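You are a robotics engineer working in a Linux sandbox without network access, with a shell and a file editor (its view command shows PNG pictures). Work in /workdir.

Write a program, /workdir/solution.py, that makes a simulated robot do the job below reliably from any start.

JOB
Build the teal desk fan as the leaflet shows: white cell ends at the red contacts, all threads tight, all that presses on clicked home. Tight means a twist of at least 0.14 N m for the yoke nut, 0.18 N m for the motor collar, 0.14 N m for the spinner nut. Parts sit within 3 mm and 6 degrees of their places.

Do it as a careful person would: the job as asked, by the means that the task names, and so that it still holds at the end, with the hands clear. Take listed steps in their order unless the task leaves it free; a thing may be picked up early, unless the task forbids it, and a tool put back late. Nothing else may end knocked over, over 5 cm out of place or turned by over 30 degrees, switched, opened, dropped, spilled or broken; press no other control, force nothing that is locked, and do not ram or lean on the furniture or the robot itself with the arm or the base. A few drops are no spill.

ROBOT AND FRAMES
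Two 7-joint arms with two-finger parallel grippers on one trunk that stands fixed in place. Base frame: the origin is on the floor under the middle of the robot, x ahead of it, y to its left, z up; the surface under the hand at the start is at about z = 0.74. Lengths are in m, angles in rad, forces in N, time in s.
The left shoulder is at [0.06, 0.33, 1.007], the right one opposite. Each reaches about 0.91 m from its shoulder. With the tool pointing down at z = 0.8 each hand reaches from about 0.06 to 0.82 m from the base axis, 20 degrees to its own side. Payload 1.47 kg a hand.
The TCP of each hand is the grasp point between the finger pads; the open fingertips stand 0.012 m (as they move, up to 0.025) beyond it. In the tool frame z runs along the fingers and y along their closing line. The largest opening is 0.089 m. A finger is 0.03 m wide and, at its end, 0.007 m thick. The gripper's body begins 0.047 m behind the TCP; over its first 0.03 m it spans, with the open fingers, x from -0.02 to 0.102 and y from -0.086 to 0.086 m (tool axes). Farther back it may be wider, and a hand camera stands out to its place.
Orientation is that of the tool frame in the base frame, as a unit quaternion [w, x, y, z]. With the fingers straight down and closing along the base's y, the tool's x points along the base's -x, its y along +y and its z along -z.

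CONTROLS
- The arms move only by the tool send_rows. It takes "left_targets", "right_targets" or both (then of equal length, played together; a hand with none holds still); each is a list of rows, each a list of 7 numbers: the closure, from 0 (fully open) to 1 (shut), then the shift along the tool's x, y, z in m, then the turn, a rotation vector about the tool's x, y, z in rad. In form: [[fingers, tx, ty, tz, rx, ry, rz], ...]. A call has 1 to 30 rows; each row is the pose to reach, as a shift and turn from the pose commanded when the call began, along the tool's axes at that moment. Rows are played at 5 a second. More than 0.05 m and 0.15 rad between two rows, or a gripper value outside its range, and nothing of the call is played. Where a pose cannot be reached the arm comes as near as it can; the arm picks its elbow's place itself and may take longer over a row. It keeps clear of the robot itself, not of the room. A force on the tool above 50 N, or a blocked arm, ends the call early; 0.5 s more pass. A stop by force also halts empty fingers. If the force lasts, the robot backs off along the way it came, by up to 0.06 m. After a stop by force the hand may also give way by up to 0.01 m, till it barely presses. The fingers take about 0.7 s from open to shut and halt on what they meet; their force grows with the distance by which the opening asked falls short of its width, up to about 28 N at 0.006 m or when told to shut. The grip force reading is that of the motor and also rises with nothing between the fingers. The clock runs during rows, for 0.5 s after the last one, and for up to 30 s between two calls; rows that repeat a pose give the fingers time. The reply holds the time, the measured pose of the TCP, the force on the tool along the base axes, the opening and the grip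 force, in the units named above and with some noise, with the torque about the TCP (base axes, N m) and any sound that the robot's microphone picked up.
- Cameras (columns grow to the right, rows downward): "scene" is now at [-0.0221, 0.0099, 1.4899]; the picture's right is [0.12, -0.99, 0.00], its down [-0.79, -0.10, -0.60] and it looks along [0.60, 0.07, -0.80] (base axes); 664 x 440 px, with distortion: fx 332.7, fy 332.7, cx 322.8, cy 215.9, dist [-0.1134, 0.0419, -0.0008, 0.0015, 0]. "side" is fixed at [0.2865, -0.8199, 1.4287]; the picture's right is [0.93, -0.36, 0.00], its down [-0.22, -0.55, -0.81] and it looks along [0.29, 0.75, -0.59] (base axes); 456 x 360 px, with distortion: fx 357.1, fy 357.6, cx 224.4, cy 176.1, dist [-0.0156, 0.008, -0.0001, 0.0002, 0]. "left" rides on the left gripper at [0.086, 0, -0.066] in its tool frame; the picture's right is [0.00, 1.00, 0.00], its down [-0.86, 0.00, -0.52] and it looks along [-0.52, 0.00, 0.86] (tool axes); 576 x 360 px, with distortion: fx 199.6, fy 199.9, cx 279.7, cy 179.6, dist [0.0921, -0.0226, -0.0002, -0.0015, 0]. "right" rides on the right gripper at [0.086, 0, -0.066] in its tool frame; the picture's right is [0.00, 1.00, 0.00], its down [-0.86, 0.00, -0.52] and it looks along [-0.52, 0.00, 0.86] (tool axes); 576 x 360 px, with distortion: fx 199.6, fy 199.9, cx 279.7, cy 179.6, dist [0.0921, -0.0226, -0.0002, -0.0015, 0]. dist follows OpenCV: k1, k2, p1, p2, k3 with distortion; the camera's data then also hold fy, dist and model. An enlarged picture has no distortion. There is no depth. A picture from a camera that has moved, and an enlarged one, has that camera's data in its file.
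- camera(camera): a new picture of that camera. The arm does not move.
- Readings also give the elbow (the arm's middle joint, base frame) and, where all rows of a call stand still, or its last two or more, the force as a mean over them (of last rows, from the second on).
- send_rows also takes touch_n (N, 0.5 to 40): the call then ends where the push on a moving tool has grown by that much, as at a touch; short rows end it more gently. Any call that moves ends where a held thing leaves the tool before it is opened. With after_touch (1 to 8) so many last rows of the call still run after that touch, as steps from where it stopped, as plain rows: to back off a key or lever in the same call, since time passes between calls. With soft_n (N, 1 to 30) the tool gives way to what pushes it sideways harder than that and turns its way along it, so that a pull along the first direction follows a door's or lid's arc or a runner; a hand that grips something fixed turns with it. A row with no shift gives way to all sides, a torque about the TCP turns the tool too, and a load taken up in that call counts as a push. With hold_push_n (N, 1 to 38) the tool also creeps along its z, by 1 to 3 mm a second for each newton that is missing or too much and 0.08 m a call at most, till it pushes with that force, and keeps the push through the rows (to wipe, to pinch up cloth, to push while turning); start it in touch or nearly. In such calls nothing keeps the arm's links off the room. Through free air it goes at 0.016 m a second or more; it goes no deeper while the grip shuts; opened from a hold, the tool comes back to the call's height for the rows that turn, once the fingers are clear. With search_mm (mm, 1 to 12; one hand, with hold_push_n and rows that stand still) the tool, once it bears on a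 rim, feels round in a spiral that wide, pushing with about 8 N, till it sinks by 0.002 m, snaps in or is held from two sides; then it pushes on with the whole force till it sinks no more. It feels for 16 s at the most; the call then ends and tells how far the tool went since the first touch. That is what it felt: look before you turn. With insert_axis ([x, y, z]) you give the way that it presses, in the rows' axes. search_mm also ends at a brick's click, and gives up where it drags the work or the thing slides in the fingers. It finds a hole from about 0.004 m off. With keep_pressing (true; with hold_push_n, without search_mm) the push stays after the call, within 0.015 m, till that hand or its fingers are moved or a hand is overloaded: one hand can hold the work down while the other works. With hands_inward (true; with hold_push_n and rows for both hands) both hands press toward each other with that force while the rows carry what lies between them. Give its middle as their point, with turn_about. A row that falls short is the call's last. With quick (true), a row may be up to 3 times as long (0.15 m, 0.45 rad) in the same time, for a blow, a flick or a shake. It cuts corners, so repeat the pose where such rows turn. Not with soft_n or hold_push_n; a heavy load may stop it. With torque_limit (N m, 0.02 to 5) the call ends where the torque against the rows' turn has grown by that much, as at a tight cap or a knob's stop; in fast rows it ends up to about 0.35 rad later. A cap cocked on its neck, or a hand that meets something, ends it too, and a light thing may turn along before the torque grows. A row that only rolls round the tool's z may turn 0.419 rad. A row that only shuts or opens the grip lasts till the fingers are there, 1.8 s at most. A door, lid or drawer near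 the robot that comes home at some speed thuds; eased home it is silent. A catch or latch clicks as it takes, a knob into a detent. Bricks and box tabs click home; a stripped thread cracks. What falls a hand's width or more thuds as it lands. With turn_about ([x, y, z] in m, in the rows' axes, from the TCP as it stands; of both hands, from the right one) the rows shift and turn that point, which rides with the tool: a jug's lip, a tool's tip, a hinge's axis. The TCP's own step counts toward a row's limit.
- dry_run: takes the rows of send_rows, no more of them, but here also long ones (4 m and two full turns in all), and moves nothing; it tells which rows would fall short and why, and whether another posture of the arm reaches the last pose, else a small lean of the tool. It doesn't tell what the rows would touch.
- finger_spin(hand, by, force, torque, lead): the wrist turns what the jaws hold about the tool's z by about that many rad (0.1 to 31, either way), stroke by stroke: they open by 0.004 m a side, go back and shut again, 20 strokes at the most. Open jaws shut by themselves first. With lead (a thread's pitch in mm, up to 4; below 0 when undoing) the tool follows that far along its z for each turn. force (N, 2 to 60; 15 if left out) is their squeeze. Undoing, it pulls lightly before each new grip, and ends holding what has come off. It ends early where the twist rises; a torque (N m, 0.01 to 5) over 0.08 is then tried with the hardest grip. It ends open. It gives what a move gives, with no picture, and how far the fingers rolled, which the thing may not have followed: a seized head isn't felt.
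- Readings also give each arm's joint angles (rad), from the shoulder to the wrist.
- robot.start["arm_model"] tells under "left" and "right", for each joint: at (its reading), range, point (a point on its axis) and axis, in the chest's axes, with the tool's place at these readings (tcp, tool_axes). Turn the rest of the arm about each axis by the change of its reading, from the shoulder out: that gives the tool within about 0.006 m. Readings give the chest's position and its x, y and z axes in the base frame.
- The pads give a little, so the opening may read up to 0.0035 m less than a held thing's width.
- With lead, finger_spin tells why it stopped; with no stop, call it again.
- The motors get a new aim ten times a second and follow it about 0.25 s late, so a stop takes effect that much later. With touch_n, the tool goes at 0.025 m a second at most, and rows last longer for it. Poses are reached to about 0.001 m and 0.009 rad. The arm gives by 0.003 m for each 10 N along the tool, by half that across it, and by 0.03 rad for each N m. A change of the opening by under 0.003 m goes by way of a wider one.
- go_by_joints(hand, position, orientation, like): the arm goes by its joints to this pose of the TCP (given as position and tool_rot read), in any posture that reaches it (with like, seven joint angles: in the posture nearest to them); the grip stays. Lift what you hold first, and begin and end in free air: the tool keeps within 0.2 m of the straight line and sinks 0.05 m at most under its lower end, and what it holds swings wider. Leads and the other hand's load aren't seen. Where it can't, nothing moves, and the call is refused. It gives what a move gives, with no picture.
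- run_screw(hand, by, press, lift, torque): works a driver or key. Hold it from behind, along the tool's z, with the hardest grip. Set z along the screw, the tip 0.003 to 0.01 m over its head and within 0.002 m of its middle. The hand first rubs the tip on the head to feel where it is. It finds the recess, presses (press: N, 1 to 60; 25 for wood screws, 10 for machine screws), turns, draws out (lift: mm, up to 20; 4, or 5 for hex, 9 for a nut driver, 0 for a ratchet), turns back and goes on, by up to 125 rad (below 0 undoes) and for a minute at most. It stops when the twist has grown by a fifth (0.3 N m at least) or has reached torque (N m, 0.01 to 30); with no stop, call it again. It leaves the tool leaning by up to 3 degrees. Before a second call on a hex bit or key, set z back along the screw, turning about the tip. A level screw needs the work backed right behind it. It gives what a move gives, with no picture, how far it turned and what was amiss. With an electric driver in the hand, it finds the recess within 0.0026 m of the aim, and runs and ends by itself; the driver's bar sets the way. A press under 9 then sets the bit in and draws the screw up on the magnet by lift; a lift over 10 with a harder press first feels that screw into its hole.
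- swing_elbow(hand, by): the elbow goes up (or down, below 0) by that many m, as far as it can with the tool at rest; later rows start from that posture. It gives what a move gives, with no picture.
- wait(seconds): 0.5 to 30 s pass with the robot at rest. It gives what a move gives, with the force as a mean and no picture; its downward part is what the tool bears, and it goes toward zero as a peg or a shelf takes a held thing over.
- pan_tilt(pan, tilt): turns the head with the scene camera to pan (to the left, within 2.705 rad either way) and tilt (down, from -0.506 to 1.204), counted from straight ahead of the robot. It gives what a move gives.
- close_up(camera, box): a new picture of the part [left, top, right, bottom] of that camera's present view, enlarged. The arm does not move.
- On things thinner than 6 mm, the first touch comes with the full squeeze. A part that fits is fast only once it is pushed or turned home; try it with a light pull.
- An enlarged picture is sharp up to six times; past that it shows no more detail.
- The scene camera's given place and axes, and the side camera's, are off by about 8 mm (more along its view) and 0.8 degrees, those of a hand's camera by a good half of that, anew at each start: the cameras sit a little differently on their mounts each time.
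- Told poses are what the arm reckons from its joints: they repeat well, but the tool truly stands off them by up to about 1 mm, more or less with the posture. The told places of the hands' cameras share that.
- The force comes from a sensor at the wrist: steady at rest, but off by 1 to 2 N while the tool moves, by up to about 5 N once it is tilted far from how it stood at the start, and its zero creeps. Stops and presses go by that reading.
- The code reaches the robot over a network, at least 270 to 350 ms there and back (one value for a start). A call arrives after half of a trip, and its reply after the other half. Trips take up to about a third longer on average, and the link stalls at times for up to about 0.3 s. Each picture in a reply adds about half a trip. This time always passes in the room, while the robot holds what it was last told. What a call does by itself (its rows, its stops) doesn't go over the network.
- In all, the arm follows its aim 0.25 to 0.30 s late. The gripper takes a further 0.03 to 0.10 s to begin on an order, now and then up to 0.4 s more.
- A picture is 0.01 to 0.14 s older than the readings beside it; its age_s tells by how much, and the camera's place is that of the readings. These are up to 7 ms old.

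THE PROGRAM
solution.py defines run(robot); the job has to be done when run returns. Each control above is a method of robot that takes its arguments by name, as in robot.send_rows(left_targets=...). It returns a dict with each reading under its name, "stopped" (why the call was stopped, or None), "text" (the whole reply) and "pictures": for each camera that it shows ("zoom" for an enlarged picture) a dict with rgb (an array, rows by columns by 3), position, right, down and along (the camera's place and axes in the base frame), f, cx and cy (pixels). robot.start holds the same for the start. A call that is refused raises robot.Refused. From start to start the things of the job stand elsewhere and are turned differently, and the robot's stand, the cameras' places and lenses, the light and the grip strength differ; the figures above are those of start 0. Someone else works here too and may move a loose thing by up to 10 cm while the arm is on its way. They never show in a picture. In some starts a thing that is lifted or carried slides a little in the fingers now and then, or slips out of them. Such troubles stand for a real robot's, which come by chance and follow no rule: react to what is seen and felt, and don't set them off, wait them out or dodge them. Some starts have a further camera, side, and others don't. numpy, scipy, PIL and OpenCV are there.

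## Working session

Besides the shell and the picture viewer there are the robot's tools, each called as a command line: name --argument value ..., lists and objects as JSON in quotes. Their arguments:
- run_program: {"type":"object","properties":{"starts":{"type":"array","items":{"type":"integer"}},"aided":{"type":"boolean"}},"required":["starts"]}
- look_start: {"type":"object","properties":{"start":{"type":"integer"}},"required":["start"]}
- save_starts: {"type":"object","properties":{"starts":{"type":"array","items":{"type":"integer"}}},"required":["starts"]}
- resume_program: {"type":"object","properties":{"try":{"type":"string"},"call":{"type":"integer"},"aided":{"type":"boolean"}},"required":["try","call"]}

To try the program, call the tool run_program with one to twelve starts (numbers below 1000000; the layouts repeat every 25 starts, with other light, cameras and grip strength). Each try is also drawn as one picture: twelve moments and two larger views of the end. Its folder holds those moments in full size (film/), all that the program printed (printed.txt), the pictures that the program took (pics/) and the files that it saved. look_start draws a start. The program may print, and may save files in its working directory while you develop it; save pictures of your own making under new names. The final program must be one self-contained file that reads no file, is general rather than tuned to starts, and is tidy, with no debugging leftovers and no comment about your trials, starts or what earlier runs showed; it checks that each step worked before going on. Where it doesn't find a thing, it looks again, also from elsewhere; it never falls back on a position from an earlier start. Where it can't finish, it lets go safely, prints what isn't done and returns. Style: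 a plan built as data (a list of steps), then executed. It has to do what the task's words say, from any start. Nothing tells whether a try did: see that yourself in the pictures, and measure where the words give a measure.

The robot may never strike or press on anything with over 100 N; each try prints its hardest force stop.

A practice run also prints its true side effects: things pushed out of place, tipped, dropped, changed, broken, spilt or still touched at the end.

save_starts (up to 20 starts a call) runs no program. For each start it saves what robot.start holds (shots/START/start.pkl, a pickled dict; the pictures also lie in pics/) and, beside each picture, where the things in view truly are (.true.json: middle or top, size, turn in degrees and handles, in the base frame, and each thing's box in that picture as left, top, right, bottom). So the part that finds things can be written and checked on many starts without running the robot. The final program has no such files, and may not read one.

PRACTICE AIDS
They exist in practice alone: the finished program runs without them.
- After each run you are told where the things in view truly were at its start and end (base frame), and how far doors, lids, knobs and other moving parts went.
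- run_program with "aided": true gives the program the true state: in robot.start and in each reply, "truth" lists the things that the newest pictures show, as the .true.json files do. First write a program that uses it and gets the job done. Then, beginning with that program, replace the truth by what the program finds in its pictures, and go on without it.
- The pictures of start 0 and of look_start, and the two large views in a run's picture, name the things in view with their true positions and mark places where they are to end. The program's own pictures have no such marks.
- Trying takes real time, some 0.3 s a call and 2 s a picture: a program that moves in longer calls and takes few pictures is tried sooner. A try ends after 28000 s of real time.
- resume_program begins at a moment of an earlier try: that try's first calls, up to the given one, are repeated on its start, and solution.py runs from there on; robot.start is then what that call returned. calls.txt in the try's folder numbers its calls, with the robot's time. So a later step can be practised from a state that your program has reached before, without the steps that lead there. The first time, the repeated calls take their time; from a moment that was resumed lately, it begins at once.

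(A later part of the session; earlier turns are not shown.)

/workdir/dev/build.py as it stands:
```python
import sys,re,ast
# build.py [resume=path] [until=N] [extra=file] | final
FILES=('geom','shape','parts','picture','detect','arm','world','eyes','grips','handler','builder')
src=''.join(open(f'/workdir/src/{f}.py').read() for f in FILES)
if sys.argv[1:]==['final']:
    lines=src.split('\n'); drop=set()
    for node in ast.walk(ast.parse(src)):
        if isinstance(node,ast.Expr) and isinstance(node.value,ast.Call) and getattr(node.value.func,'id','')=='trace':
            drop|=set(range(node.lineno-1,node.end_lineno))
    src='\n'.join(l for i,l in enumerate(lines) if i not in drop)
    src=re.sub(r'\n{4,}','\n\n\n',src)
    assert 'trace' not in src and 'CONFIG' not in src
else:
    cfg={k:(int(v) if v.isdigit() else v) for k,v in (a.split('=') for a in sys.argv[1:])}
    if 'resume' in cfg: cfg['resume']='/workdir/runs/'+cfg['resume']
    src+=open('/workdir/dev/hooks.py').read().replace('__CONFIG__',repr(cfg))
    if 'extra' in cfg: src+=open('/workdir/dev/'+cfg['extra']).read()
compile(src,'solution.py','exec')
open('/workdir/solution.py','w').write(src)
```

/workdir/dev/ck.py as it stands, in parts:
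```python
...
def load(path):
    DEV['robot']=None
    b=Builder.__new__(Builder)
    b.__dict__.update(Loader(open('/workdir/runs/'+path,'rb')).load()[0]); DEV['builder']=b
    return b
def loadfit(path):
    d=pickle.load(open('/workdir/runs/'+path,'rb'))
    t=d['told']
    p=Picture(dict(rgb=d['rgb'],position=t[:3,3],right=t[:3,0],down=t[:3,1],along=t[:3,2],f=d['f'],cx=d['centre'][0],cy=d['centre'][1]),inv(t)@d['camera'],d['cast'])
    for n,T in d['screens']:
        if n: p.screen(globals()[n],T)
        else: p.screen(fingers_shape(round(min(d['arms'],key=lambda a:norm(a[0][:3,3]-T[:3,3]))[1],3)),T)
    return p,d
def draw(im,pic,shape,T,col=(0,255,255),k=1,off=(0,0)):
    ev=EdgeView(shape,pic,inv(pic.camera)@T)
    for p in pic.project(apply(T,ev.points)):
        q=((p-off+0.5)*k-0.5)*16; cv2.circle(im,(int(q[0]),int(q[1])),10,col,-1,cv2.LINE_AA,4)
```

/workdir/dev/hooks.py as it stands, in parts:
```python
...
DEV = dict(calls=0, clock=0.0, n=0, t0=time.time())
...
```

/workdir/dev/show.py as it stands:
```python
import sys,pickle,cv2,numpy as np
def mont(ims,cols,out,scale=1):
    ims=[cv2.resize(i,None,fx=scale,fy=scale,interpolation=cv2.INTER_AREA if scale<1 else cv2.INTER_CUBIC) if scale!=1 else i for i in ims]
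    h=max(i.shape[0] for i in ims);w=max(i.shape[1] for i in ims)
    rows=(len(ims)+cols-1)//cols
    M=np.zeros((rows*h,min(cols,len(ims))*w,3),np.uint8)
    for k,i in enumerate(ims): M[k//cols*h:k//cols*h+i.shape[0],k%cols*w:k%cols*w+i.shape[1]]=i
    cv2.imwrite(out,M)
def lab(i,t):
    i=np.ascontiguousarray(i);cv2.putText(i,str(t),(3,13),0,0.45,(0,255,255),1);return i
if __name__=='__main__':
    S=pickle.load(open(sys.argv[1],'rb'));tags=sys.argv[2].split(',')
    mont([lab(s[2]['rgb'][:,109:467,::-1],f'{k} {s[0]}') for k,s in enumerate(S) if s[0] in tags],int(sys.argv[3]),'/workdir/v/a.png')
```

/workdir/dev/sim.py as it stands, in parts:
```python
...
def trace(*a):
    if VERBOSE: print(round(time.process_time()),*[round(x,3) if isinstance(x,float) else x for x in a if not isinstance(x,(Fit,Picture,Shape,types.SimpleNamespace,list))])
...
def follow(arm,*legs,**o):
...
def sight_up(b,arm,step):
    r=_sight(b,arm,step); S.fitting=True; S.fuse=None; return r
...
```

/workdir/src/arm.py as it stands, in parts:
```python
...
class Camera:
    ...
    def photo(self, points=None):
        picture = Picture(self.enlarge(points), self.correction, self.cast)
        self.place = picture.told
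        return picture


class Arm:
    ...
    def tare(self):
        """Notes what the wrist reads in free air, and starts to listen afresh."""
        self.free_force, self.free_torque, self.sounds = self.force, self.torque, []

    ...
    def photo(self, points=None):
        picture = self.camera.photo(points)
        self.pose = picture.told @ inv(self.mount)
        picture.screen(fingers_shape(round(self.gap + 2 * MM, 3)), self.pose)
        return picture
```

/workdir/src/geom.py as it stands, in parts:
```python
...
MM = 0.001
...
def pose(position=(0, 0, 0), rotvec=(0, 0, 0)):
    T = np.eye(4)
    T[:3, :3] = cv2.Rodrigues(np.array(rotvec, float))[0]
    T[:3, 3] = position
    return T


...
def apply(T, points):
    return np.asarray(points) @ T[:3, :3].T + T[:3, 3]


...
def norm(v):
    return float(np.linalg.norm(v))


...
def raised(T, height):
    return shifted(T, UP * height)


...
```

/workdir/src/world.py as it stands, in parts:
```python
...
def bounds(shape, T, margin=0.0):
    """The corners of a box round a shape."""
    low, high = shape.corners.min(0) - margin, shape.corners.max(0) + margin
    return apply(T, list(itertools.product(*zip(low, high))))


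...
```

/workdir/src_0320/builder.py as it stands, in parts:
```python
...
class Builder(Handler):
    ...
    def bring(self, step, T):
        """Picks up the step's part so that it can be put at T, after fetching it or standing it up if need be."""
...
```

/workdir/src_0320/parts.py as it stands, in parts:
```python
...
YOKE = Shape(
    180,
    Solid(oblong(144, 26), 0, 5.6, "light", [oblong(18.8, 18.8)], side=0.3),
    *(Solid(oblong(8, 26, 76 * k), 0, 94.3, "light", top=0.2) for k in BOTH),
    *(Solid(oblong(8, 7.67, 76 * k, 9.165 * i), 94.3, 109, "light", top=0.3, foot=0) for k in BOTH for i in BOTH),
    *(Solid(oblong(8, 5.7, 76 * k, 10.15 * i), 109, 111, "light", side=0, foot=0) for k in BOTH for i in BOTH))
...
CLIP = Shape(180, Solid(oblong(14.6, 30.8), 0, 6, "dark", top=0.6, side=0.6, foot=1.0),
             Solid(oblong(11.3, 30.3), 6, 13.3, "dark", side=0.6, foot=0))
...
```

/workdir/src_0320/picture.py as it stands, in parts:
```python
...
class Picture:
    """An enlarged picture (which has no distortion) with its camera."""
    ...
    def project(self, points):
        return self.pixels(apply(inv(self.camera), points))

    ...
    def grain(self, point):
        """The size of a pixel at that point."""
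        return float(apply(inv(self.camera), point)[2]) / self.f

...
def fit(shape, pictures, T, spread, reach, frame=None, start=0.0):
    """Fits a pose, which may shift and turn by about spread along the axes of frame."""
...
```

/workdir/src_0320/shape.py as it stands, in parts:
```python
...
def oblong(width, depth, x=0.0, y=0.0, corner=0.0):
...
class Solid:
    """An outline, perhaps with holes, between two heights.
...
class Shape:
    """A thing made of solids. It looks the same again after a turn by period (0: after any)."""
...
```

```bash
cd /workdir/runs/026_start62; cut -c1-200 log.txt
```

```text
[395 0s] CHECKPOINT 13 call 395 real 783 
[395 0s] === STEP 13 clip 
[398 693s] spot clip2 0.89 #1
[400 696s] last look clip2 0.90 1.00 [-0.29  0.15  0.    0.    0.   -1.1 ] #2
[402 699s] shut clip2 30.80 31.00 [0.2 0.2 0.3] None 
[405 704s] held clip2 firm 0.86 0.86 0.90 [-0.09  0.88  0.29  0.15 -4.21 -3.6 ] #3
[406 704s] locate yoke 0.80 0.30 [1.6  0.75 0.   0.   0.   8.38] 1.57 #4
[406 704s] goal [  424.07   -30.6    908.69 -2241.25 -2200.23    -5.17] hold [   5.55    0.86   28.91   13.1  3138.62    2.68] yoke [ 425.85   51.01  774.3     0.      0.   1560.67] 
[421 722s] map -3.00 0.00 [-3.19  0.5  -3.22] [ 0.59 -0.31 -0.1 ] [] 
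[423 725s] map -2.50 0.00 [-3.18  0.6  -3.12] [ 0.2 -0.2 -0.3] [] 
[425 729s] map -2.00 0.00 [-2.29  0.18 -3.72] [ 0.1  0.1 -0.2] [] 
[427 733s] map -1.50 0.00 [-1.78  0.67 -3.71] [ 0.1 -0.  -0.2] [] 
[429 736s] map -1.00 0.00 [-1.78  0.47 -4.11] [-0.4   0.01 -0.5 ] [] 
[431 740s] map -0.50 0.00 [-0.58  0.45 -4.41] [ 0.01  0.2  -1.  ] [] 
[433 743s] map 0.00 0.00 [-0.78  0.55 -4.41] [ 0.31  0.2  -0.8 ] [] 
[435 747s] map 0.50 0.00 [ 0.52  0.63 -4.31] [-0.1 -0.1 -0.6] [] 
[437 750s] map 1.00 0.00 [ 0.22  0.54 -4.41] [-0.1 -0.2 -0.7] [] 
[439 754s] map 1.50 0.00 [ 1.32  0.72 -4.4 ] [ 0.01  0.4  -0.6 ] [] 
[441 757s] map 2.00 0.00 [ 1.22  0.52 -4.41] [ 0.2  0.1 -0.9] [] 
[443 760s] map 2.50 0.00 [ 1.92  0.3  -4.4 ] [ 0.1  0.1 -0.4] [] 
[445 764s] map 3.00 0.00 [ 2.32  0.6  -4.2 ] [ 0.1 -0.1 -0.3] [] 
[447 768s] map 0.00 -2.00 [-0.62 -1.45 -4.11] [-0.  -0.1 -0.6] [] 
[449 771s] map 0.00 -1.50 [-0.11 -1.16 -4.31] [ 0.6  -0.11 -0.5 ] [] 
[451 774s] map 0.00 -1.00 [-0.5  -0.55 -4.51] [ 0.1  0.1 -0.6] [] 
[453 778s] map 0.00 -0.50 [-0.49  0.15 -4.51] [ 0.1  0.1 -0.7] [] 
[455 781s] map 0.00 0.00 [-0.39  0.25 -4.31] [ 0.1  0.1 -0.7] [] 
[457 785s] map 0.00 0.50 [-0.27  1.14 -4.51] [ 0.3  -0.11 -0.3 ] [] 
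[459 788s] map 0.00 1.00 [-0.46  1.45 -4.51] [ 0.   0.1 -0.7] [] 
[461 792s] map 0.00 1.50 [-0.85  2.26 -4.41] [ 0.3  0.1 -0.5] [] 
[463 795s] map 0.00 2.00 [-0.55  2.35 -4.31] [ 0.2  0.1 -0.5] [] 
[465 799s] map -2.50 -2.00 [-2.62 -1.41 -4.42] [-0.2  0.  -0.7] [] 
[467 802s] map -2.50 -1.50 [-2.71 -0.81 -3.72] [-0.09  0.3  -0.5 ] [] 
[469 806s] map -2.50 -1.00 [-3.01 -0.81 -2.82] [-0.3   0.21 -0.  ] [] 
[471 810s] map -2.50 -0.50 [-3.   -0.11 -2.22] [-0.09  0.2  -0.5 ] [] 
[473 813s] map -2.50 0.00 [-2.88  0.89 -3.52] [ 0.3  -0.11  0.1 ] [] 
[475 817s] map -2.50 0.50 [-2.98  0.69 -3.12] [-0.3   0.11 -0.2 ] [] 
[477 821s] map -2.50 1.00 [-2.97  1.39 -3.82] [ 0.19 -0.5  -0.5 ] [] 
[479 824s] map -2.50 1.50 [-2.87  1.29 -3.42] [ 0.1 -0.2 -0.2] [] 
[481 828s] map -2.50 2.00 [-2.95  2.39 -4.51] [-0.1 -0.3 -0.8] [] 
[483 832s] map -4.00 -0.50 [-3.79  0.31 -3.52] [ 0.5  -0.21 -0.5 ] [] 
[485 836s] map -3.50 -0.50 [-3.59  0.2  -3.62] [ 0.2 -0.  -0.7] [] 
[487 839s] map -3.00 -0.50 [-3.39  0.4  -2.22] [ 0.4  -0.21  0.1 ] [] 
[489 843s] map -2.50 -0.50 [-2.69  0.29 -2.12] [0.11 0.4  0.1 ] [] 
[491 846s] map -2.00 -0.50 [-2.59  0.28 -2.12] [0.21 0.3  0.1 ] [] 
[493 850s] map -1.50 -0.50 [-2.09  0.08 -4.32] [-0.1 -0.3 -0.3] [] 
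[495 853s] map -1.00 -0.50 [-2.09 -0.02 -3.82] [-0.6   0.01 -0.6 ] [] 
[497 857s] map -4.00 0.50 [-3.97  1.11 -3.52] [ 0.6   0.09 -0.8 ] [] 
[499 861s] map -3.50 0.50 [-3.77  1.21 -3.62] [-0.1  0.  -0.5] [] 
[501 865s] map -3.00 0.50 [-3.08  0.99 -3.22] [-0.  -0.1  0.2] [] 
[503 868s] map -2.50 0.50 [-3.08  0.99 -3.22] [ 0.2 -0.2 -0.3] [] 
[505 872s] map -2.00 0.50 [-2.67  1.39 -3.62] [ 0.   0.  -0.5] [] 
[507 876s] map -1.50 0.50 [-1.57  1.27 -4.41] [ 0.21  0.2  -0.6 ] [] 
[509 880s] map -1.00 0.50 [-1.77  1.27 -3.91] [-0.1 -0.1 -0.3] [] 
[510 881s] CHECKPOINT 99 call 510 real 1075 
```

```bash
cd /workdir/dev; cat > t.py <<'EOF'
from ck import *
pics,T,Y,hold=pickle.load(open('/workdir/runs/026_start62/prongs.pkl','rb'))
def mk(d):
    t=d['told']
    return Picture(dict(rgb=d['rgb'],position=t[:3,3],right=t[:3,0],down=t[:3,1],along=t[:3,2],f=d['f'],cx=d['centre'][0],cy=d['centre'][1]),inv(t)@d['camera'],d['cast'])
P=[mk(d) for d in pics]
k=np.sign((inv(Y)@T)[0,3])
ims=[]
for p in P:
    c=p.project(apply(Y,(k*0.076,0,0.105)))
    w=int(0.022/p.grain(apply(Y,(k*0.076,0,0.105))))
    off=np.clip(np.rint(c-w),0,None).astype(int)
    s=440/(2*w)
    crop=p.rgb[off[1]:off[1]+2*w,off[0]:off[0]+2*w,::-1].astype(np.uint8)
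    im=cv2.resize(crop,None,fx=s,fy=s,interpolation=cv2.INTER_CUBIC)
    draw(im,p,YOKE,Y,(0,0,255),s,off)
    ims.append(np.pad(im,((0,max(0,440-im.shape[0])),(0,max(0,440-im.shape[1])),(0,0)))[:440,:440])
cv2.imwrite('/workdir/v/a.png',np.vstack([np.hstack(ims[:3]),np.hstack(ims[3:])]))
EOF
python t.py
```

```text
(no output)
```

View /workdir/v/a.png

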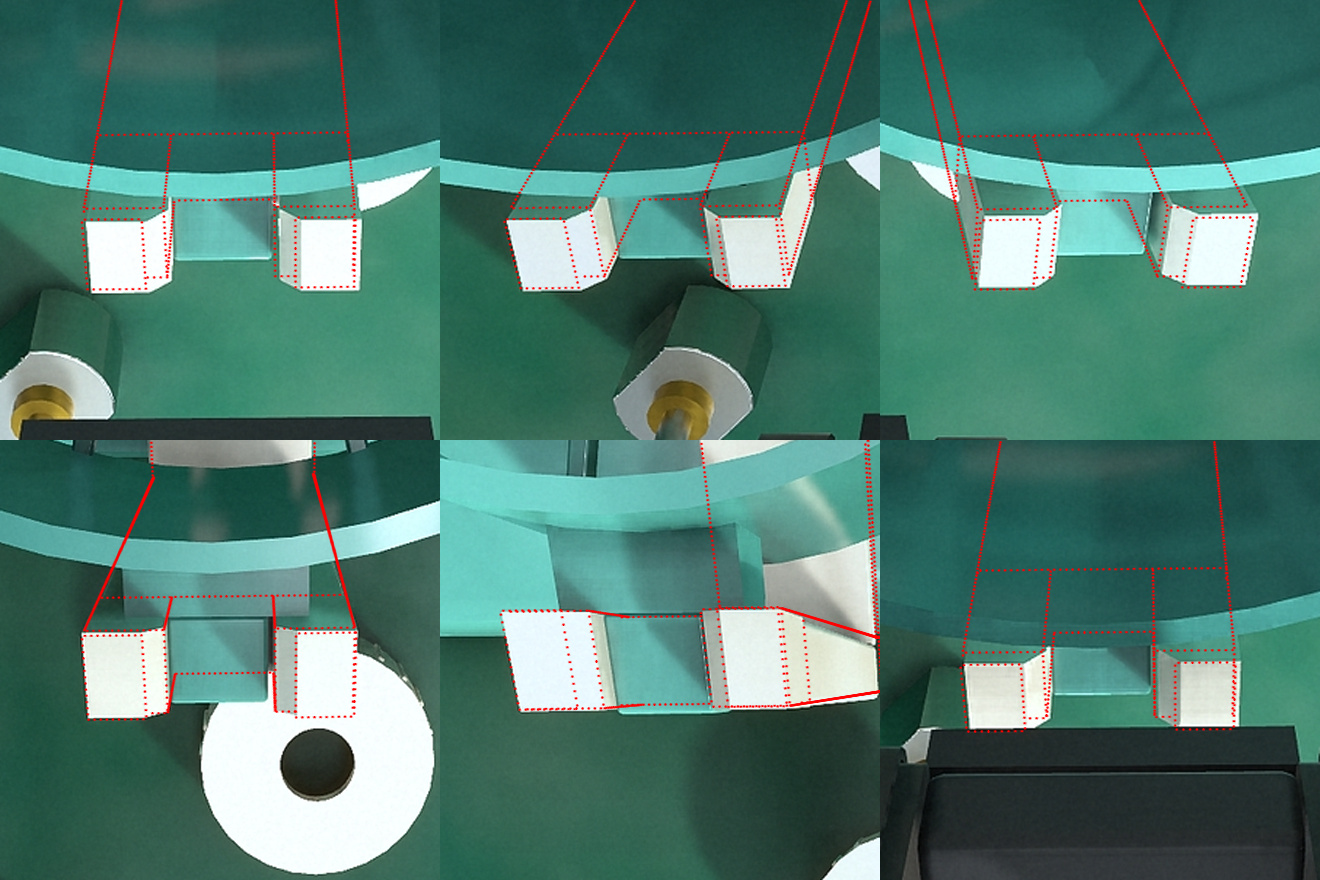

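```bash
cd /workdir/dev; python - <<'EOF'
import json,glob
d=json.load(open(glob.glob('/workdir/shots/0/pics/*right*.true.json')[0]))
print(str(d)[:700])
EOF
cat > x_map.py <<'EOF'


def tell(builder, arm, label, T):
    p = arm.photo(bounds(CLIP, T, 0.03))
    cv2.imwrite(f'p_{DEV["calls"]}_hand.png', p.rgb[..., ::-1].astype(np.uint8))
    q = builder.eyes.scene.photo(bounds(CLIP, T, 0.03))
    cv2.imwrite(f'p_{DEV["calls"]}_scene.png', q.rgb[..., ::-1].astype(np.uint8))
    other = builder.arms[0]
    q = other.photo(bounds(CLIP, T, 0.02))
    cv2.imwrite(f'p_{DEV["calls"]}_other.png', q.rgb[..., ::-1].astype(np.uint8))
    trace(label, 'belief clip', apply(arm.pose @ arm.hold, CLIP.middle) * 1000, 'yoke', builder.world.parts['yoke'].middle * 1000, arm.force - arm.free_force)
    DEV['robot'].camera(camera='scene')
    for t in DEV['truth']:
        if any(w in t['name'] for w in ('yoke', 'drum', 'clip')):
            trace('   ', {k: v for k, v in t.items() if k != 'box'})


def probe_map(builder, step):
    arm = builder.bring(step, builder.world.parts[step.host].pose @ step.place)
    T = builder.sight_up(arm, step)
    goal = T @ inv(arm.hold)
    other = builder.arms[0]
    tell(builder, arm, 'view', T)
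    arm.follow(raised(goal, 0.015), raised(goal, 0.008))
    arm.tare()
    tell(builder, arm, 'above', T)
    arm.follow(raised(goal, 0.0025), touch_n=1.2, step=0.8 * MM)
    tell(builder, arm, 'touch', T)
    arm.follow(raised(goal, 0.008))
    tell(builder, arm, 'above', T)
    arm.follow(goal @ pose((-0.05, 0, -0.04)))
    tell(builder, arm, 'away', T)
    raise SystemError('done')


Builder.put_in = probe_map
Builder.clear_hands = lambda builder: None
EOF
python build.py resume=025_start62/ck_13.pkl extra=x_map.py
```

```text
{'time_s': 0.0, 'things': [{'name': 'desk fan base', 'centre': [0.594, -0.018, 0.75], 'size': [0.138, 0.128, 0.021], 'yaw': -94.0, 'tilt': 0, 'foot_top_z': [0.74, 0.761], 'box': [305, 165, 383, 219]}, {'name': 'steel weight', 'centre': [0.637, -0.136, 0.75], 'size': [0.012, 0.064, 0.02], 'yaw': -124.0, 'tilt': 0, 'foot_top_z': [0.74, 0.76], 'box': [277, 197, 297, 223]}, {'name': 'steel weight', 'centre': [0.579, -0.302, 0.75], 'size': [0.012, 0.064, 0.02], 'yaw': 80.0, 'tilt': 0, 'foot_top_z': [0.74, 0.76], 'box': [205, 173, 214, 204]}, {'name': 'fan yoke', 'centre': [0.866, -0.342, 0.795], 'size': [0.16, 0.026, 0.111], 'yaw': -89.0, 'tilt': 0, 'foot_top_z': [0.74, 0.851], 'box': [202, 268, 
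```

resume_program --try "025_start62" --call 395 --aided true

```text
start 62: the program ran to its end; ended at 721 s after 35 calls; force stops 0; side effects: df clip is still touched; picture: runs/027_start62/film.png
truly, at the start (base frame, m): desk fan base middle [0.6, -0.06, 0.75], turned -90.0 degrees; steel weight middle [0.391, -0.308, 0.75], turned 120.0 degrees; steel weight middle [0.656, -0.451, 0.75], turned -113.0 degrees; fan yoke middle [0.762, -0.431, 0.795], turned -83.0 degrees; fan drum middle [0.743, 0.127, 0.766], turned -87.0 degrees; fan motor middle [0.383, -0.139, 0.767], turned -45.0 degrees; desk fan impeller middle [0.438, 0.355, 0.749], turned 88.0 degrees; fan cell middle [0.489, -0.307, 0.749], turned 16.0 degrees; fan cell middle [0.508, -0.093, 0.749], turned 83.0 degrees; dial board middle [0.424, -0.497, 0.758], turned -153.0 degrees; base shell middle [0.482, 0.115, 0.765], turned -67.0 degrees; control knob middle [0.642, -0.261, 0.747], turned -72.0 degrees; control knob middle [0.739, -0.128, 0.747], turned -37.0 degrees; yoke nut middle [0.782, -0.075, 0.748], turned 64.0 degrees; pivot clip middle [0.589, -0.362, 0.747], turned -95.0 degrees; pivot clip middle [0.501, -0.451, 0.747], turned -102.0 degrees
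truly, at the end (base frame, m): desk fan base middle [0.412, 0.05, 0.75], turned -91.0 degrees; fan yoke middle [0.426, 0.05, 0.829], turned -91.0 degrees; fan drum middle [0.426, 0.049, 0.866], turned 89.0 degrees; fan motor middle [0.383, -0.139, 0.767], turned -45.0 degrees; desk fan impeller middle [0.438, 0.355, 0.749], turned 88.0 degrees; base shell middle [0.412, 0.05, 0.772], turned -91.0 degrees; control knob middle [0.371, 0.073, 0.782], turned -73.0 degrees; control knob middle [0.37, 0.029, 0.782], turned -82.0 degrees; yoke nut middle [0.426, 0.05, 0.788], turned -167.0 degrees; pivot clip middle [0.589, -0.362, 0.747], turned -95.0 degrees; pivot clip middle [0.424, -0.073, 0.927], turned 89.0 degrees; motor collar middle [0.44, -0.077, 0.747], turned 102.0 degrees; spinner nut middle [0.714, -0.051, 0.747], turned 159.0 degrees; front grille middle [0.811, 0.366, 0.756], turned 57.0 degrees; trim disc middle [0.854, -0.401, 0.747], turned 109.0 degrees; cell cradle middle [0.535, -0.225, 0.748], turned -90.0 degrees
Not done: clip, clip, motor, motor collar, impeller, spinner nut, yoke square on the shell, grille, cap.
Traceback (most recent call last):
  File "solution.py", line 2569, in run
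    _run(DEV['robot'])
    ~~~~^^^^^^^^^^^^^^
  File "solution.py", line 2435, in run
    if not builder.carry_out(step):
           ~~~~~~~~~~~~~~~~~^^^^^^
  File "solution.py", line 2557, in dev_carry_out
    return _carry_out(builder, step)
  File "solution.py", line 2095, in carry_out
    getattr(self, step.action)(step)
    ~~~~~~~~~~~~~~~~~~~~~~~~~~^^^^^^
  File "solution.py", line 2606, in probe_map
    raise SystemError('done')
SystemError: done

calls 430 real 58 cpu 2
```

```bash
cd /workdir/runs/027_start62; cut -c1-220 log.txt; ls *.png
```

```text
[395 0s] CHECKPOINT 13 call 395 real 1 
[395 0s] === STEP 13 clip 
[398 693s] spot clip2 0.90 #1
[400 696s] last look clip2 0.88 1.00 [-0.79 -0.26  0.    0.    0.    3.52] #2
[402 699s] shut clip2 30.80 31.00 [0.  0.2 0.1] None 
[405 704s] held clip2 firm 0.86 0.87 0.92 [-0.14  0.83  0.41  0.12 -4.8  -2.98] #3
[406 704s] locate yoke 0.78 0.31 [1.74 0.82 0.   0.   0.   8.2 ] 1.56 #4
[409 704s] view belief clip [425.96 -25.8  924.69] yoke [425.78  51.15 829.8 ] [ 0.7  0.2 -0.1] 
[410 704s]     {'name': 'fan yoke', 'centre': [0.426, 0.05, 0.829], 'size': [0.16, 0.026, 0.111], 'yaw': -91.0, 'tilt': 0, 'foot_top_z': [0.774, 0.885]} 
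[410 704s]     {'name': 'fan drum', 'centre': [0.426, 0.049, 0.866], 'size': [0.16, 0.13, 0.052], 'yaw': 89.0, 'tilt': 0, 'foot_top_z': [0.84, 0.892]} 
[410 704s]     {'name': 'yoke nut', 'centre': [0.426, 0.05, 0.788], 'size': [0.03, 0.03, 0.016], 'yaw': -167.0, 'tilt': 0, 'foot_top_z': [0.78, 0.796]} 
[410 704s]     {'name': 'pivot clip', 'centre': [0.589, -0.362, 0.747], 'size': [0.013, 0.031, 0.014], 'yaw': -95.0, 'tilt': 0, 'foot_top_z': [0.74, 0.754]} 
[410 704s]     {'name': 'pivot clip', 'centre': [0.426, -0.025, 0.926], 'size': [0.013, 0.031, 0.014], 'yaw': 89.0, 'tilt': 0, 'foot_top_z': [0.919, 0.933]} 
[414 709s] above belief clip [424.72 -24.26 894.1 ] yoke [425.78  51.15 829.8 ] [0. 0. 0.] 
[415 709s]     {'name': 'fan yoke', 'centre': [0.426, 0.05, 0.829], 'size': [0.16, 0.026, 0.111], 'yaw': -91.0, 'tilt': 0, 'foot_top_z': [0.774, 0.885]} 
[415 709s]     {'name': 'fan drum', 'centre': [0.426, 0.049, 0.866], 'size': [0.16, 0.13, 0.052], 'yaw': 89.0, 'tilt': 0, 'foot_top_z': [0.84, 0.892]} 
[415 709s]     {'name': 'yoke nut', 'centre': [0.426, 0.05, 0.788], 'size': [0.03, 0.03, 0.016], 'yaw': -167.0, 'tilt': 0, 'foot_top_z': [0.78, 0.796]} 
[415 709s]     {'name': 'pivot clip', 'centre': [0.589, -0.362, 0.747], 'size': [0.013, 0.031, 0.014], 'yaw': -95.0, 'tilt': 0, 'foot_top_z': [0.74, 0.754]} 
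[415 709s]     {'name': 'pivot clip', 'centre': [0.424, -0.023, 0.895], 'size': [0.013, 0.031, 0.014], 'yaw': 89.0, 'tilt': 0, 'foot_top_z': [0.888, 0.903]} 
[419 713s] touch belief clip [425.1  -23.82 890.47] yoke [425.78  51.15 829.8 ] [-0.1 -0.3  0. ] 
[420 713s]     {'name': 'fan yoke', 'centre': [0.426, 0.05, 0.829], 'size': [0.16, 0.026, 0.111], 'yaw': -91.0, 'tilt': 0, 'foot_top_z': [0.774, 0.885]} 
[420 713s]     {'name': 'fan drum', 'centre': [0.426, 0.049, 0.866], 'size': [0.16, 0.13, 0.052], 'yaw': 89.0, 'tilt': 0, 'foot_top_z': [0.84, 0.892]} 
[420 713s]     {'name': 'yoke nut', 'centre': [0.426, 0.05, 0.788], 'size': [0.03, 0.03, 0.016], 'yaw': -167.0, 'tilt': 0, 'foot_top_z': [0.78, 0.796]} 
[420 713s]     {'name': 'pivot clip', 'centre': [0.589, -0.362, 0.747], 'size': [0.013, 0.031, 0.014], 'yaw': -95.0, 'tilt': 0, 'foot_top_z': [0.74, 0.754]} 
[420 713s]     {'name': 'pivot clip', 'centre': [0.425, -0.023, 0.892], 'size': [0.013, 0.031, 0.014], 'yaw': 89.0, 'tilt': 0, 'foot_top_z': [0.885, 0.899]} 
[424 716s] above belief clip [424.63 -23.86 894.02] yoke [425.78  51.15 829.8 ] [-0.1 -0.2 -0.3] 
[425 716s]     {'name': 'fan yoke', 'centre': [0.426, 0.05, 0.829], 'size': [0.16, 0.026, 0.111], 'yaw': -91.0, 'tilt': 0, 'foot_top_z': [0.774, 0.885]} 
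[425 716s]     {'name': 'fan drum', 'centre': [0.426, 0.049, 0.866], 'size': [0.16, 0.13, 0.052], 'yaw': 89.0, 'tilt': 0, 'foot_top_z': [0.84, 0.892]} 
[425 716s]     {'name': 'yoke nut', 'centre': [0.426, 0.05, 0.788], 'size': [0.03, 0.03, 0.016], 'yaw': -167.0, 'tilt': 0, 'foot_top_z': [0.78, 0.796]} 
[425 716s]     {'name': 'pivot clip', 'centre': [0.589, -0.362, 0.747], 'size': [0.013, 0.031, 0.014], 'yaw': -95.0, 'tilt': 0, 'foot_top_z': [0.74, 0.754]} 
[425 716s]     {'name': 'pivot clip', 'centre': [0.424, -0.023, 0.895], 'size': [0.013, 0.031, 0.014], 'yaw': 89.0, 'tilt': 0, 'foot_top_z': [0.888, 0.902]} 
[429 719s] away belief clip [424.21 -73.88 926.04] yoke [425.78  51.15 829.8 ] [ 0.5 -0.4 -0.8] 
[430 719s]     {'name': 'fan yoke', 'centre': [0.426, 0.05, 0.829], 'size': [0.16, 0.026, 0.111], 'yaw': -91.0, 'tilt': 0, 'foot_top_z': [0.774, 0.885]} 
[430 719s]     {'name': 'fan drum', 'centre': [0.426, 0.049, 0.866], 'size': [0.16, 0.13, 0.052], 'yaw': 89.0, 'tilt': 0, 'foot_top_z': [0.84, 0.892]} 
[430 719s]     {'name': 'yoke nut', 'centre': [0.426, 0.05, 0.788], 'size': [0.03, 0.03, 0.016], 'yaw': -167.0, 'tilt': 0, 'foot_top_z': [0.78, 0.796]} 
[430 719s]     {'name': 'pivot clip', 'centre': [0.589, -0.362, 0.747], 'size': [0.013, 0.031, 0.014], 'yaw': -95.0, 'tilt': 0, 'foot_top_z': [0.74, 0.754]} 
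[430 719s]     {'name': 'pivot clip', 'centre': [0.424, -0.073, 0.927], 'size': [0.013, 0.031, 0.014], 'yaw': 89.0, 'tilt': 0, 'foot_top_z': [0.92, 0.934]} 
[430 719s] CHECKPOINT 99 call 430 real 58 
film.png
p_407_hand.png
p_408_scene.png
p_409_other.png
p_412_hand.png
p_413_scene.png
p_414_other.png
p_417_hand.png
p_418_scene.png
p_419_other.png
p_422_hand.png
p_423_scene.png
p_424_other.png
p_427_hand.png
p_428_scene.png
p_429_other.png
```

```bash
cd /workdir/runs/027_start62; python - <<'EOF'
import cv2,numpy as np,glob
fs=['p_407_hand.png','p_417_hand.png','p_408_scene.png','p_418_scene.png']
ims=[cv2.imread(f) for f in fs]
print([i.shape for i in ims])
ims=[cv2.resize((255*(i/255.)**0.55).astype(np.uint8),(700,440),interpolation=cv2.INTER_CUBIC) for i in ims]
cv2.imwrite('/workdir/v/a.png',np.vstack([np.hstack(ims[:2]),np.hstack(ims[2:])]))
EOF
python - <<'EOF'
import json,glob,collections
S=collections.defaultdict(collections.Counter)
for f in glob.glob('/workdir/shots/*/pics/*.true.json'):
    for t in json.load(open(f))['things']:
        S[t['name']][tuple(t['size'])]+=1
for k,v in S.items(): print(k,dict(v))
EOF
```

```text
[(358, 576, 3), (358, 576, 3), (441, 664, 3), (441, 664, 3)]
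desk fan base {(0.138, 0.128, 0.021): 100}
steel weight {(0.012, 0.064, 0.02): 200}
fan yoke {(0.16, 0.026, 0.111): 100}
fan drum {(0.16, 0.13, 0.052): 100}
fan motor {(0.022, 0.028, 0.055): 100}
desk fan impeller {(0.111, 0.114, 0.019): 100}
fan cell {(0.065, 0.018, 0.018): 200}
dial board {(0.076, 0.024, 0.036): 100}
base shell {(0.138, 0.128, 0.05): 100}
control knob {(0.02, 0.02, 0.014): 200}
yoke nut {(0.03, 0.03, 0.016): 100}
pivot clip {(0.013, 0.031, 0.014): 200}
```

View /workdir/v/a.png

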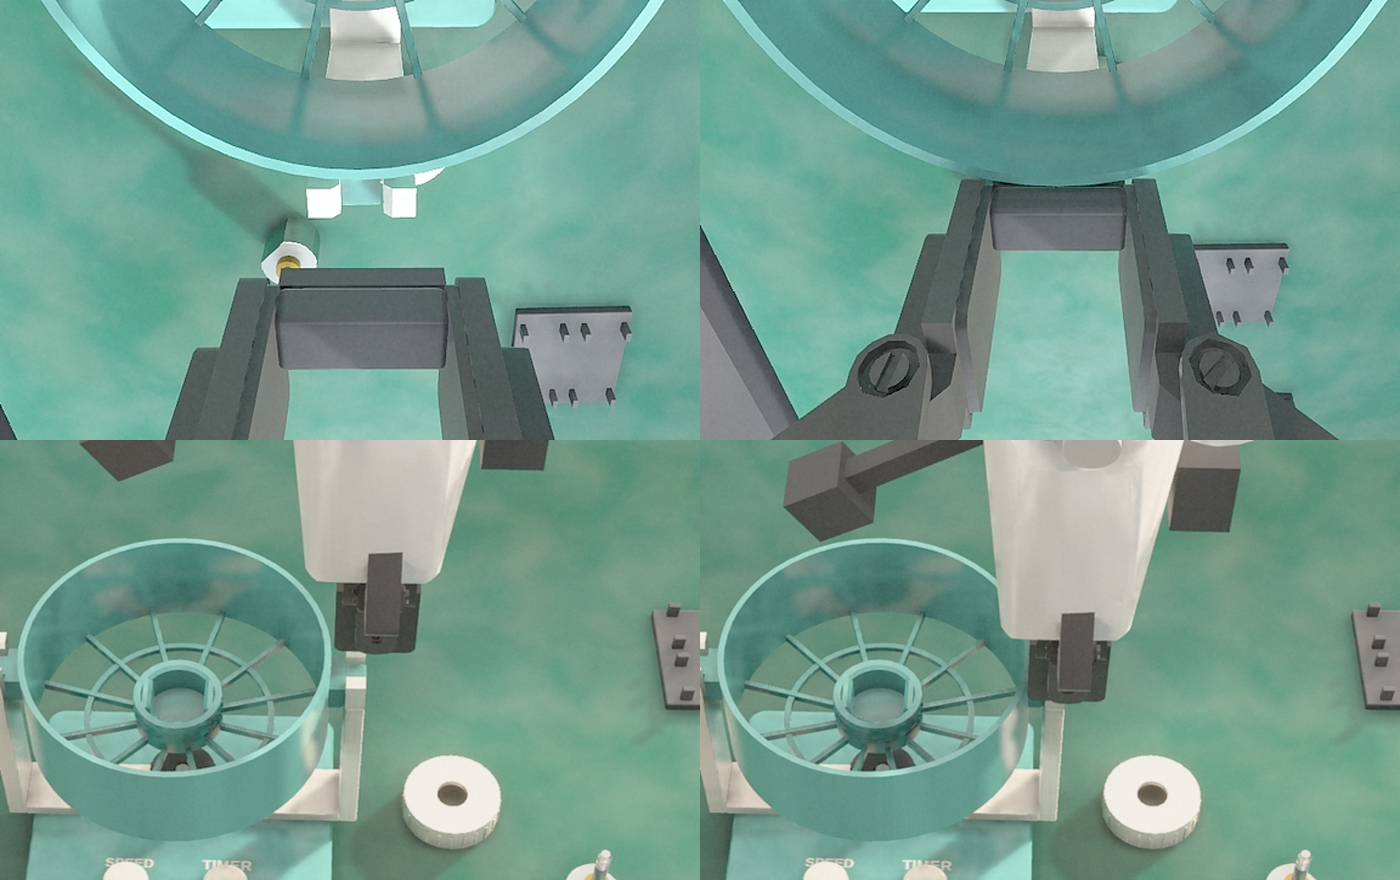

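```bash
cd /workdir/dev; sed -n 120,189p ../src/shape.py; cat > t.py <<'EOF'
from ck import *
import glob
fs=[]
for j in sorted(glob.glob('/workdir/runs/025_start*/fits/*clip*.jpg')):
    kind=j.split('/')[-1].split('_')[1]
    if kind in('held','last look','locate'): fs.append((kind,j.split('runs/')[1].rsplit('/',1)[0]+'/'+j.split('/')[-1][:3]+'.pkl'))
data=[]
cnt={}
for k,f in fs:
    key=(k,f.split('/')[0]); cnt[key]=cnt.get(key,0)+1
    if cnt[key]<=2: data.append((k,)+loadfit(f))
print(len(data))
def model(w,l,h,mid,fil,tw):
    return Shape(180,Solid(oblong(w,l),0,mid,"dark",top=0.6,side=0.6,foot=1.0),Solid(oblong(tw,l-(w-tw)*0.3),mid,h,"dark",side=0.6,foot=0,fillet=fil))
def ev(sh):
    out={}
    for k,p,d in data:
        r=fit(sh,[p],d['pose'],(2*MM,2*MM,0.3*MM,0,0,0.01),1.5*MM)
        out.setdefault(k,[]).append(r.agreement)
        if k=='held':
            tool=min(d['arms'],key=lambda a:norm(a[0][:3,3]-d['pose'][:3,3]))[0]
            out.setdefault('dx',[]).append(((inv(tool)@r.pose)-(inv(tool)@d['pose']))[0,3]*1000)
    return {k:round(float(np.mean(v)),3) for k,v in out.items()}
print('old',ev(CLIP))
for a in [(12.8,30.8,14,6,0,12.8),(12.8,30.8,14,6,1,12.8),(12.8,30.8,14,6,2,12.8),(12.8,30.8,14,5.5,1,12.8),(12.8,30.8,14,5,1,12.8),(13.4,30.8,14,5.5,1,13.4),(12.8,30.8,14.4,5.5,1,12.8),(12.8,30.8,13.6,5.5,1,12.8),(12.8,30.8,14,5.5,0,11.6)]:
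    print(a,ev(model(*a)))
EOF
python t.py
```

```text
            hidden = np.any(meets & (t > 0) & (t < 1) & (z > self.low) & (z < self.high), 1)
            for level in (self.low, self.high):
                at = (level - points[:, 2]) / rays[:, 2]
                hidden |= (at > 0) & (at < 1) & (np.sum(meets & (t > at[:, None]), 1) % 2 == 1)
        return hidden


class Sheet(Solid):
    """A thin, nearly flat face with the given corners."""

    def __init__(self, corners, colour, trust):
        middle = corners.mean(0)
        frame = pose(middle * MM)
        frame[:3, :3] = Rotation.align_vectors([np.cross(corners, np.roll(corners, -1, 0)).sum(0)], [UP])[0].as_matrix()
        level = apply(inv(frame), corners * MM)
        super().__init__(level[:, :2] / MM, -0.1, 0, colour, top=trust, side=0, foot=0, frame=frame)
        self.rim = np.vstack([corners, corners[:1]]) * MM

    def edges(self, eye, spacing):
        xy, k = self.around(spacing)
        ways = np.diff(self.rim, axis=0)[k]
        points = self.rim[k] + ways * (np.linalg.norm(xy - self.starts[k], axis=1) / self.lengths[k])[:, None]
        out = np.c_[self.outward[k], np.zeros(len(k))] @ self.frame[:3, :3].T
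        return points, ways / np.linalg.norm(ways, axis=1, keepdims=True), 10 * out, np.full(len(k), self.trust[0])


def hidden_by(solids, points, eye):
    hidden = np.zeros(len(points), bool)
    for solid in solids:
        if not hidden.all():
            hidden[~hidden] = solid.hides(points[~hidden], eye)
    return hidden


def seen_edges(solids, eye, spacing):
    """The edges that an eye sees, each moved to where its fillet shows it."""
    edges = [solid.edges(eye, spacing) for solid in solids]
    fillets = np.concatenate([np.full(len(edge[0]), solid.fillet) for solid, edge in zip(solids, edges)])
    points, ways, out, trust = (np.concatenate(x) for x in zip(*edges))
    seen = ~hidden_by(solids, points + 0.15 * MM * out, eye)
    aside = np.cross(ways, eye - points)
    aside /= np.linalg.norm(aside, axis=1, keepdims=True) + 1e-12
    lean = np.sum(aside * out, 1, keepdims=True)
    shown = np.where(np.abs(lean) > 1, aside * np.sign(lean), out / math.sqrt(2))
    points = points + (shown - out) * (fillets * (np.linalg.norm(out, axis=1) < 1.5))[:, None]
    return [x[seen] for x in (points, ways, out, trust)]


class Shape:
    """A thing made of solids. It looks the same again after a turn by period (0: after any)."""

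    def __init__(self, period, *solids):
        self.period = math.radians(period)
        self.solids = solids
        self.corners = np.vstack([solid.corners for solid in solids])
        self.middle = (self.corners.min(0) + self.corners.max(0)) / 2
        self.radius = float(np.linalg.norm(self.corners - self.middle, axis=1).max())

    def cloud(self):
        return np.vstack([solid.cloud(max(3 * MM, self.radius / 25)) for solid in self.solids])

    def key(self):
        """The same shape with only those edges trusted that tell how it is turned."""
        solids = [copy.copy(solid) for solid in self.solids]
        for solid in solids:
            if solid.centred:
                solid.trust, solid.colour = (0, 0, 0), None
        return Shape(math.degrees(self.period), *solids)
24
old {'last look': 0.828, 'held': 0.906, 'dx': 0.05, 'locate': 0.865}
(12.8, 30.8, 14, 6, 0, 12.8) {'last look': 0.739, 'held': 0.64, 'dx': 0.449, 'locate': 0.635}
(12.8, 30.8, 14, 6, 1, 12.8) {'last look': 0.817, 'held': 0.735, 'dx': 0.919, 'locate': 0.704}
(12.8, 30.8, 14, 6, 2, 12.8) {'last look': 0.771, 'held': 0.747, 'dx': 1.136, 'locate': 0.833}
(12.8, 30.8, 14, 5.5, 1, 12.8) {'last look': 0.786, 'held': 0.699, 'dx': 0.81, 'locate': 0.704}
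(12.8, 30.8, 14, 5, 1, 12.8) {'last look': 0.808, 'held': 0.718, 'dx': 0.728, 'locate': 0.711}
(13.4, 30.8, 14, 5.5, 1, 13.4) {'last look': 0.688, 'held': 0.607, 'dx': 0.296, 'locate': 0.632}
(12.8, 30.8, 14.4, 5.5, 1, 12.8) {'last look': 0.708, 'held': 0.699, 'dx': 0.727, 'locate': 0.709}
(12.8, 30.8, 13.6, 5.5, 1, 12.8) {'last look': 0.818, 'held': 0.681, 'dx': 1.159, 'locate': 0.685}
(12.8, 30.8, 14, 5.5, 0, 11.6) {'last look': 0.808, 'held': 0.877, 'dx': 0.803, 'locate': 0.899}
```

```bash
cd /workdir/dev; cat >> t.py <<'EOF'
EOF
python - <<'EOF'
src=open('/workdir/dev/t.py').read().split("def model")[0]
exec(src)
def model(x):
    w,l,h,mid,tw,tl=x
    return Shape(180,Solid(oblong(w,l),0,mid,"dark",top=0.6,side=0.6,foot=1.0),Solid(oblong(tw,tl),mid,h,"dark",side=0.6,foot=0))
def ev(sh,show=False):
    out={};ims=[]
    for k,p,d in data:
        r=fit(sh,[p],d['pose'],(2*MM,2*MM,0.5*MM if k!='last look' else 0,0,0,0.01),1.5*MM)
        out.setdefault(k,[]).append(r.agreement)
        if k=='held':
            tool=min(d['arms'],key=lambda a:norm(a[0][:3,3]-d['pose'][:3,3]))[0]
            out.setdefault('dx',[]).append(((inv(tool)@r.pose)-(inv(tool)@d['pose']))[0,3]*1000)
            out.setdefault('dz',[]).append((r.pose-d['pose'])[2,3]*1000)
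        if show:
            m=apply(r.pose,sh.middle); c=p.project(m); w=int(0.021/p.grain(m)); off=np.clip(np.rint(c-(w,w*0.7)),0,None).astype(int); s=460/(2*w)
            crop=p.rgb[off[1]:off[1]+int(1.4*w),off[0]:off[0]+2*w,::-1]
            im=cv2.resize((255*(crop/255)**0.5).astype(np.uint8),None,fx=s,fy=s,interpolation=cv2.INTER_CUBIC)
            draw(im,p,sh,r.pose,(0,0,255),s,off)
            ims.append(np.pad(im,((0,max(0,320-im.shape[0])),(0,max(0,460-im.shape[1])),(0,0)))[:320,:460])
    if show:
        ims=ims[0:18:2]
        cv2.imwrite('/workdir/v/a.png',np.vstack([np.hstack(ims[i:i+3]) for i in (0,3,6)]))
    return {k:round(float(np.mean(v)),3) for k,v in out.items()}
x=np.array([12.8,30.8,14,5.5,11.6,30.3])
val=lambda o:o['held']+o['last look']+o['locate']
best=ev(model(x))
for it in range(2):
  for j in range(1,6):
    for s in (0.3,-0.3):
        while True:
            y=x.copy(); y[j]+=s/(1+it)
            o=ev(model(y))
            if val(o)>val(best)+0.002: x,best=y,o
            else: break
  print(x,best)
ev(model(x),True)
EOF
```

```text
24
[12.8 31.1 14.   5.8 11.3 30.3] {'last look': 0.83, 'held': 0.935, 'dx': 1.117, 'dz': 0.344, 'locate': 0.914}
[12.8  31.1  14.    5.8  11.45 30.3 ] {'last look': 0.826, 'held': 0.94, 'dx': 0.96, 'dz': 0.168, 'locate': 0.93}
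```

View /workdir/v/a.png

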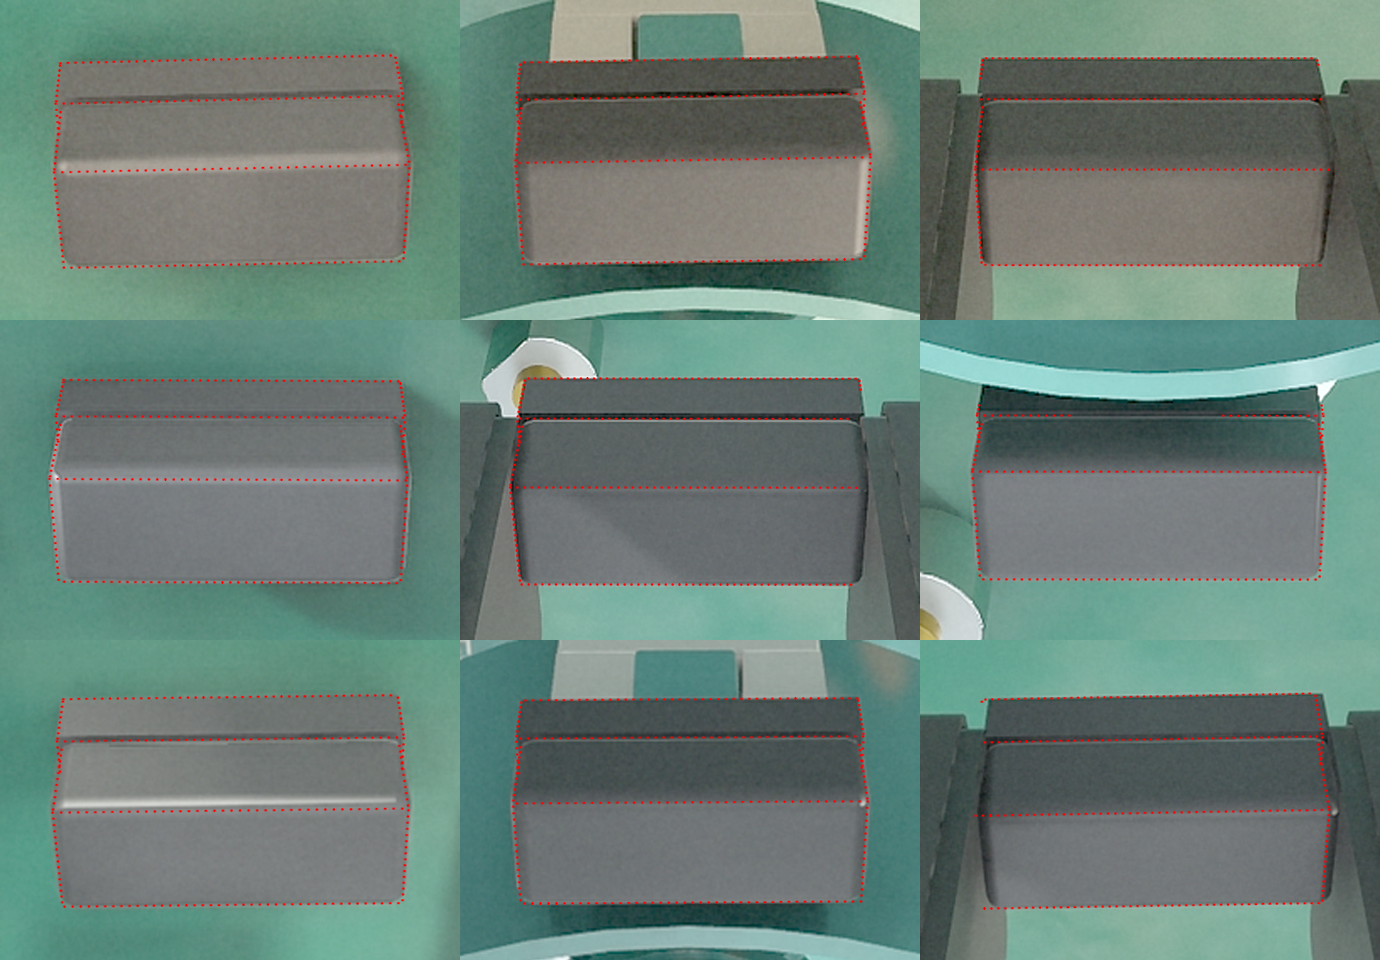

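```bash
cd /workdir/runs; for r in 01[5-9]_start* 02[0-5]_start*; do [ -f $r/log.txt ] && awk -v r=$r '/=== STEP/{s=$5" "$6" "$7; n[s]=0; order[++k]=s} /NOT HOME/{n[s]++; h[s]=h[s]" "$5} END{for(i=1;i<=k;i++) if(n[order[i]]) print r, order[i], n[order[i]], h[order[i]]}' $r/log.txt; done | cut -c1-150; for r in 01[5-9]_start* 02[0-5]_start*; do [ -f $r/log.txt ] && grep -h "=== STEP" $r/log.txt | awk '{print $5}'; done | sort -n | uniq -c | awk '{printf "%s:%s ",$2,$1}'
```

```text
017_start4 14 clip  5  4.14 4.14 4.29 4.37 4.27
017_start7 18 spinner nut 3  9.08 9.02 9.01
021_start37 6 dial board 8  3.10 3.40 2.10 2.40 2.20 1.90 1.10 0.00
021_start37 13 clip  5  4.23 4.25 4.35 4.46 4.19
025_start51 2 weight  21  15.70 17.06 17.56 17.61 14.94 18.42 15.86 17.62 17.66 17.60 15.90 16.36 16.75 16.82 15.55 18.34 15.90 17.76 17.58 14.79 17.6
025_start56 14 clip  7  3.85 3.78 3.78 3.55 3.83 3.78 3.87
025_start62 13 clip  11  3.63 3.96 3.92 4.18 3.76 3.67 3.87 4.02 3.81 3.97 3.96
025_start62 14 clip  2  4.66 4.67
025_start71 14 clip  7  3.94 4.03 3.97 4.07 5.01 5.08 5.01
025_start72 21 cap  2  1.61 1.22
0:34 1:22 2:21 3:18 4:14 5:14 6:14 7:12 8:11 9:11 10:10 11:9 12:9 13:9 14:9 15:9 16:8 17:7 18:7 19:7 20:7 21:7 
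```

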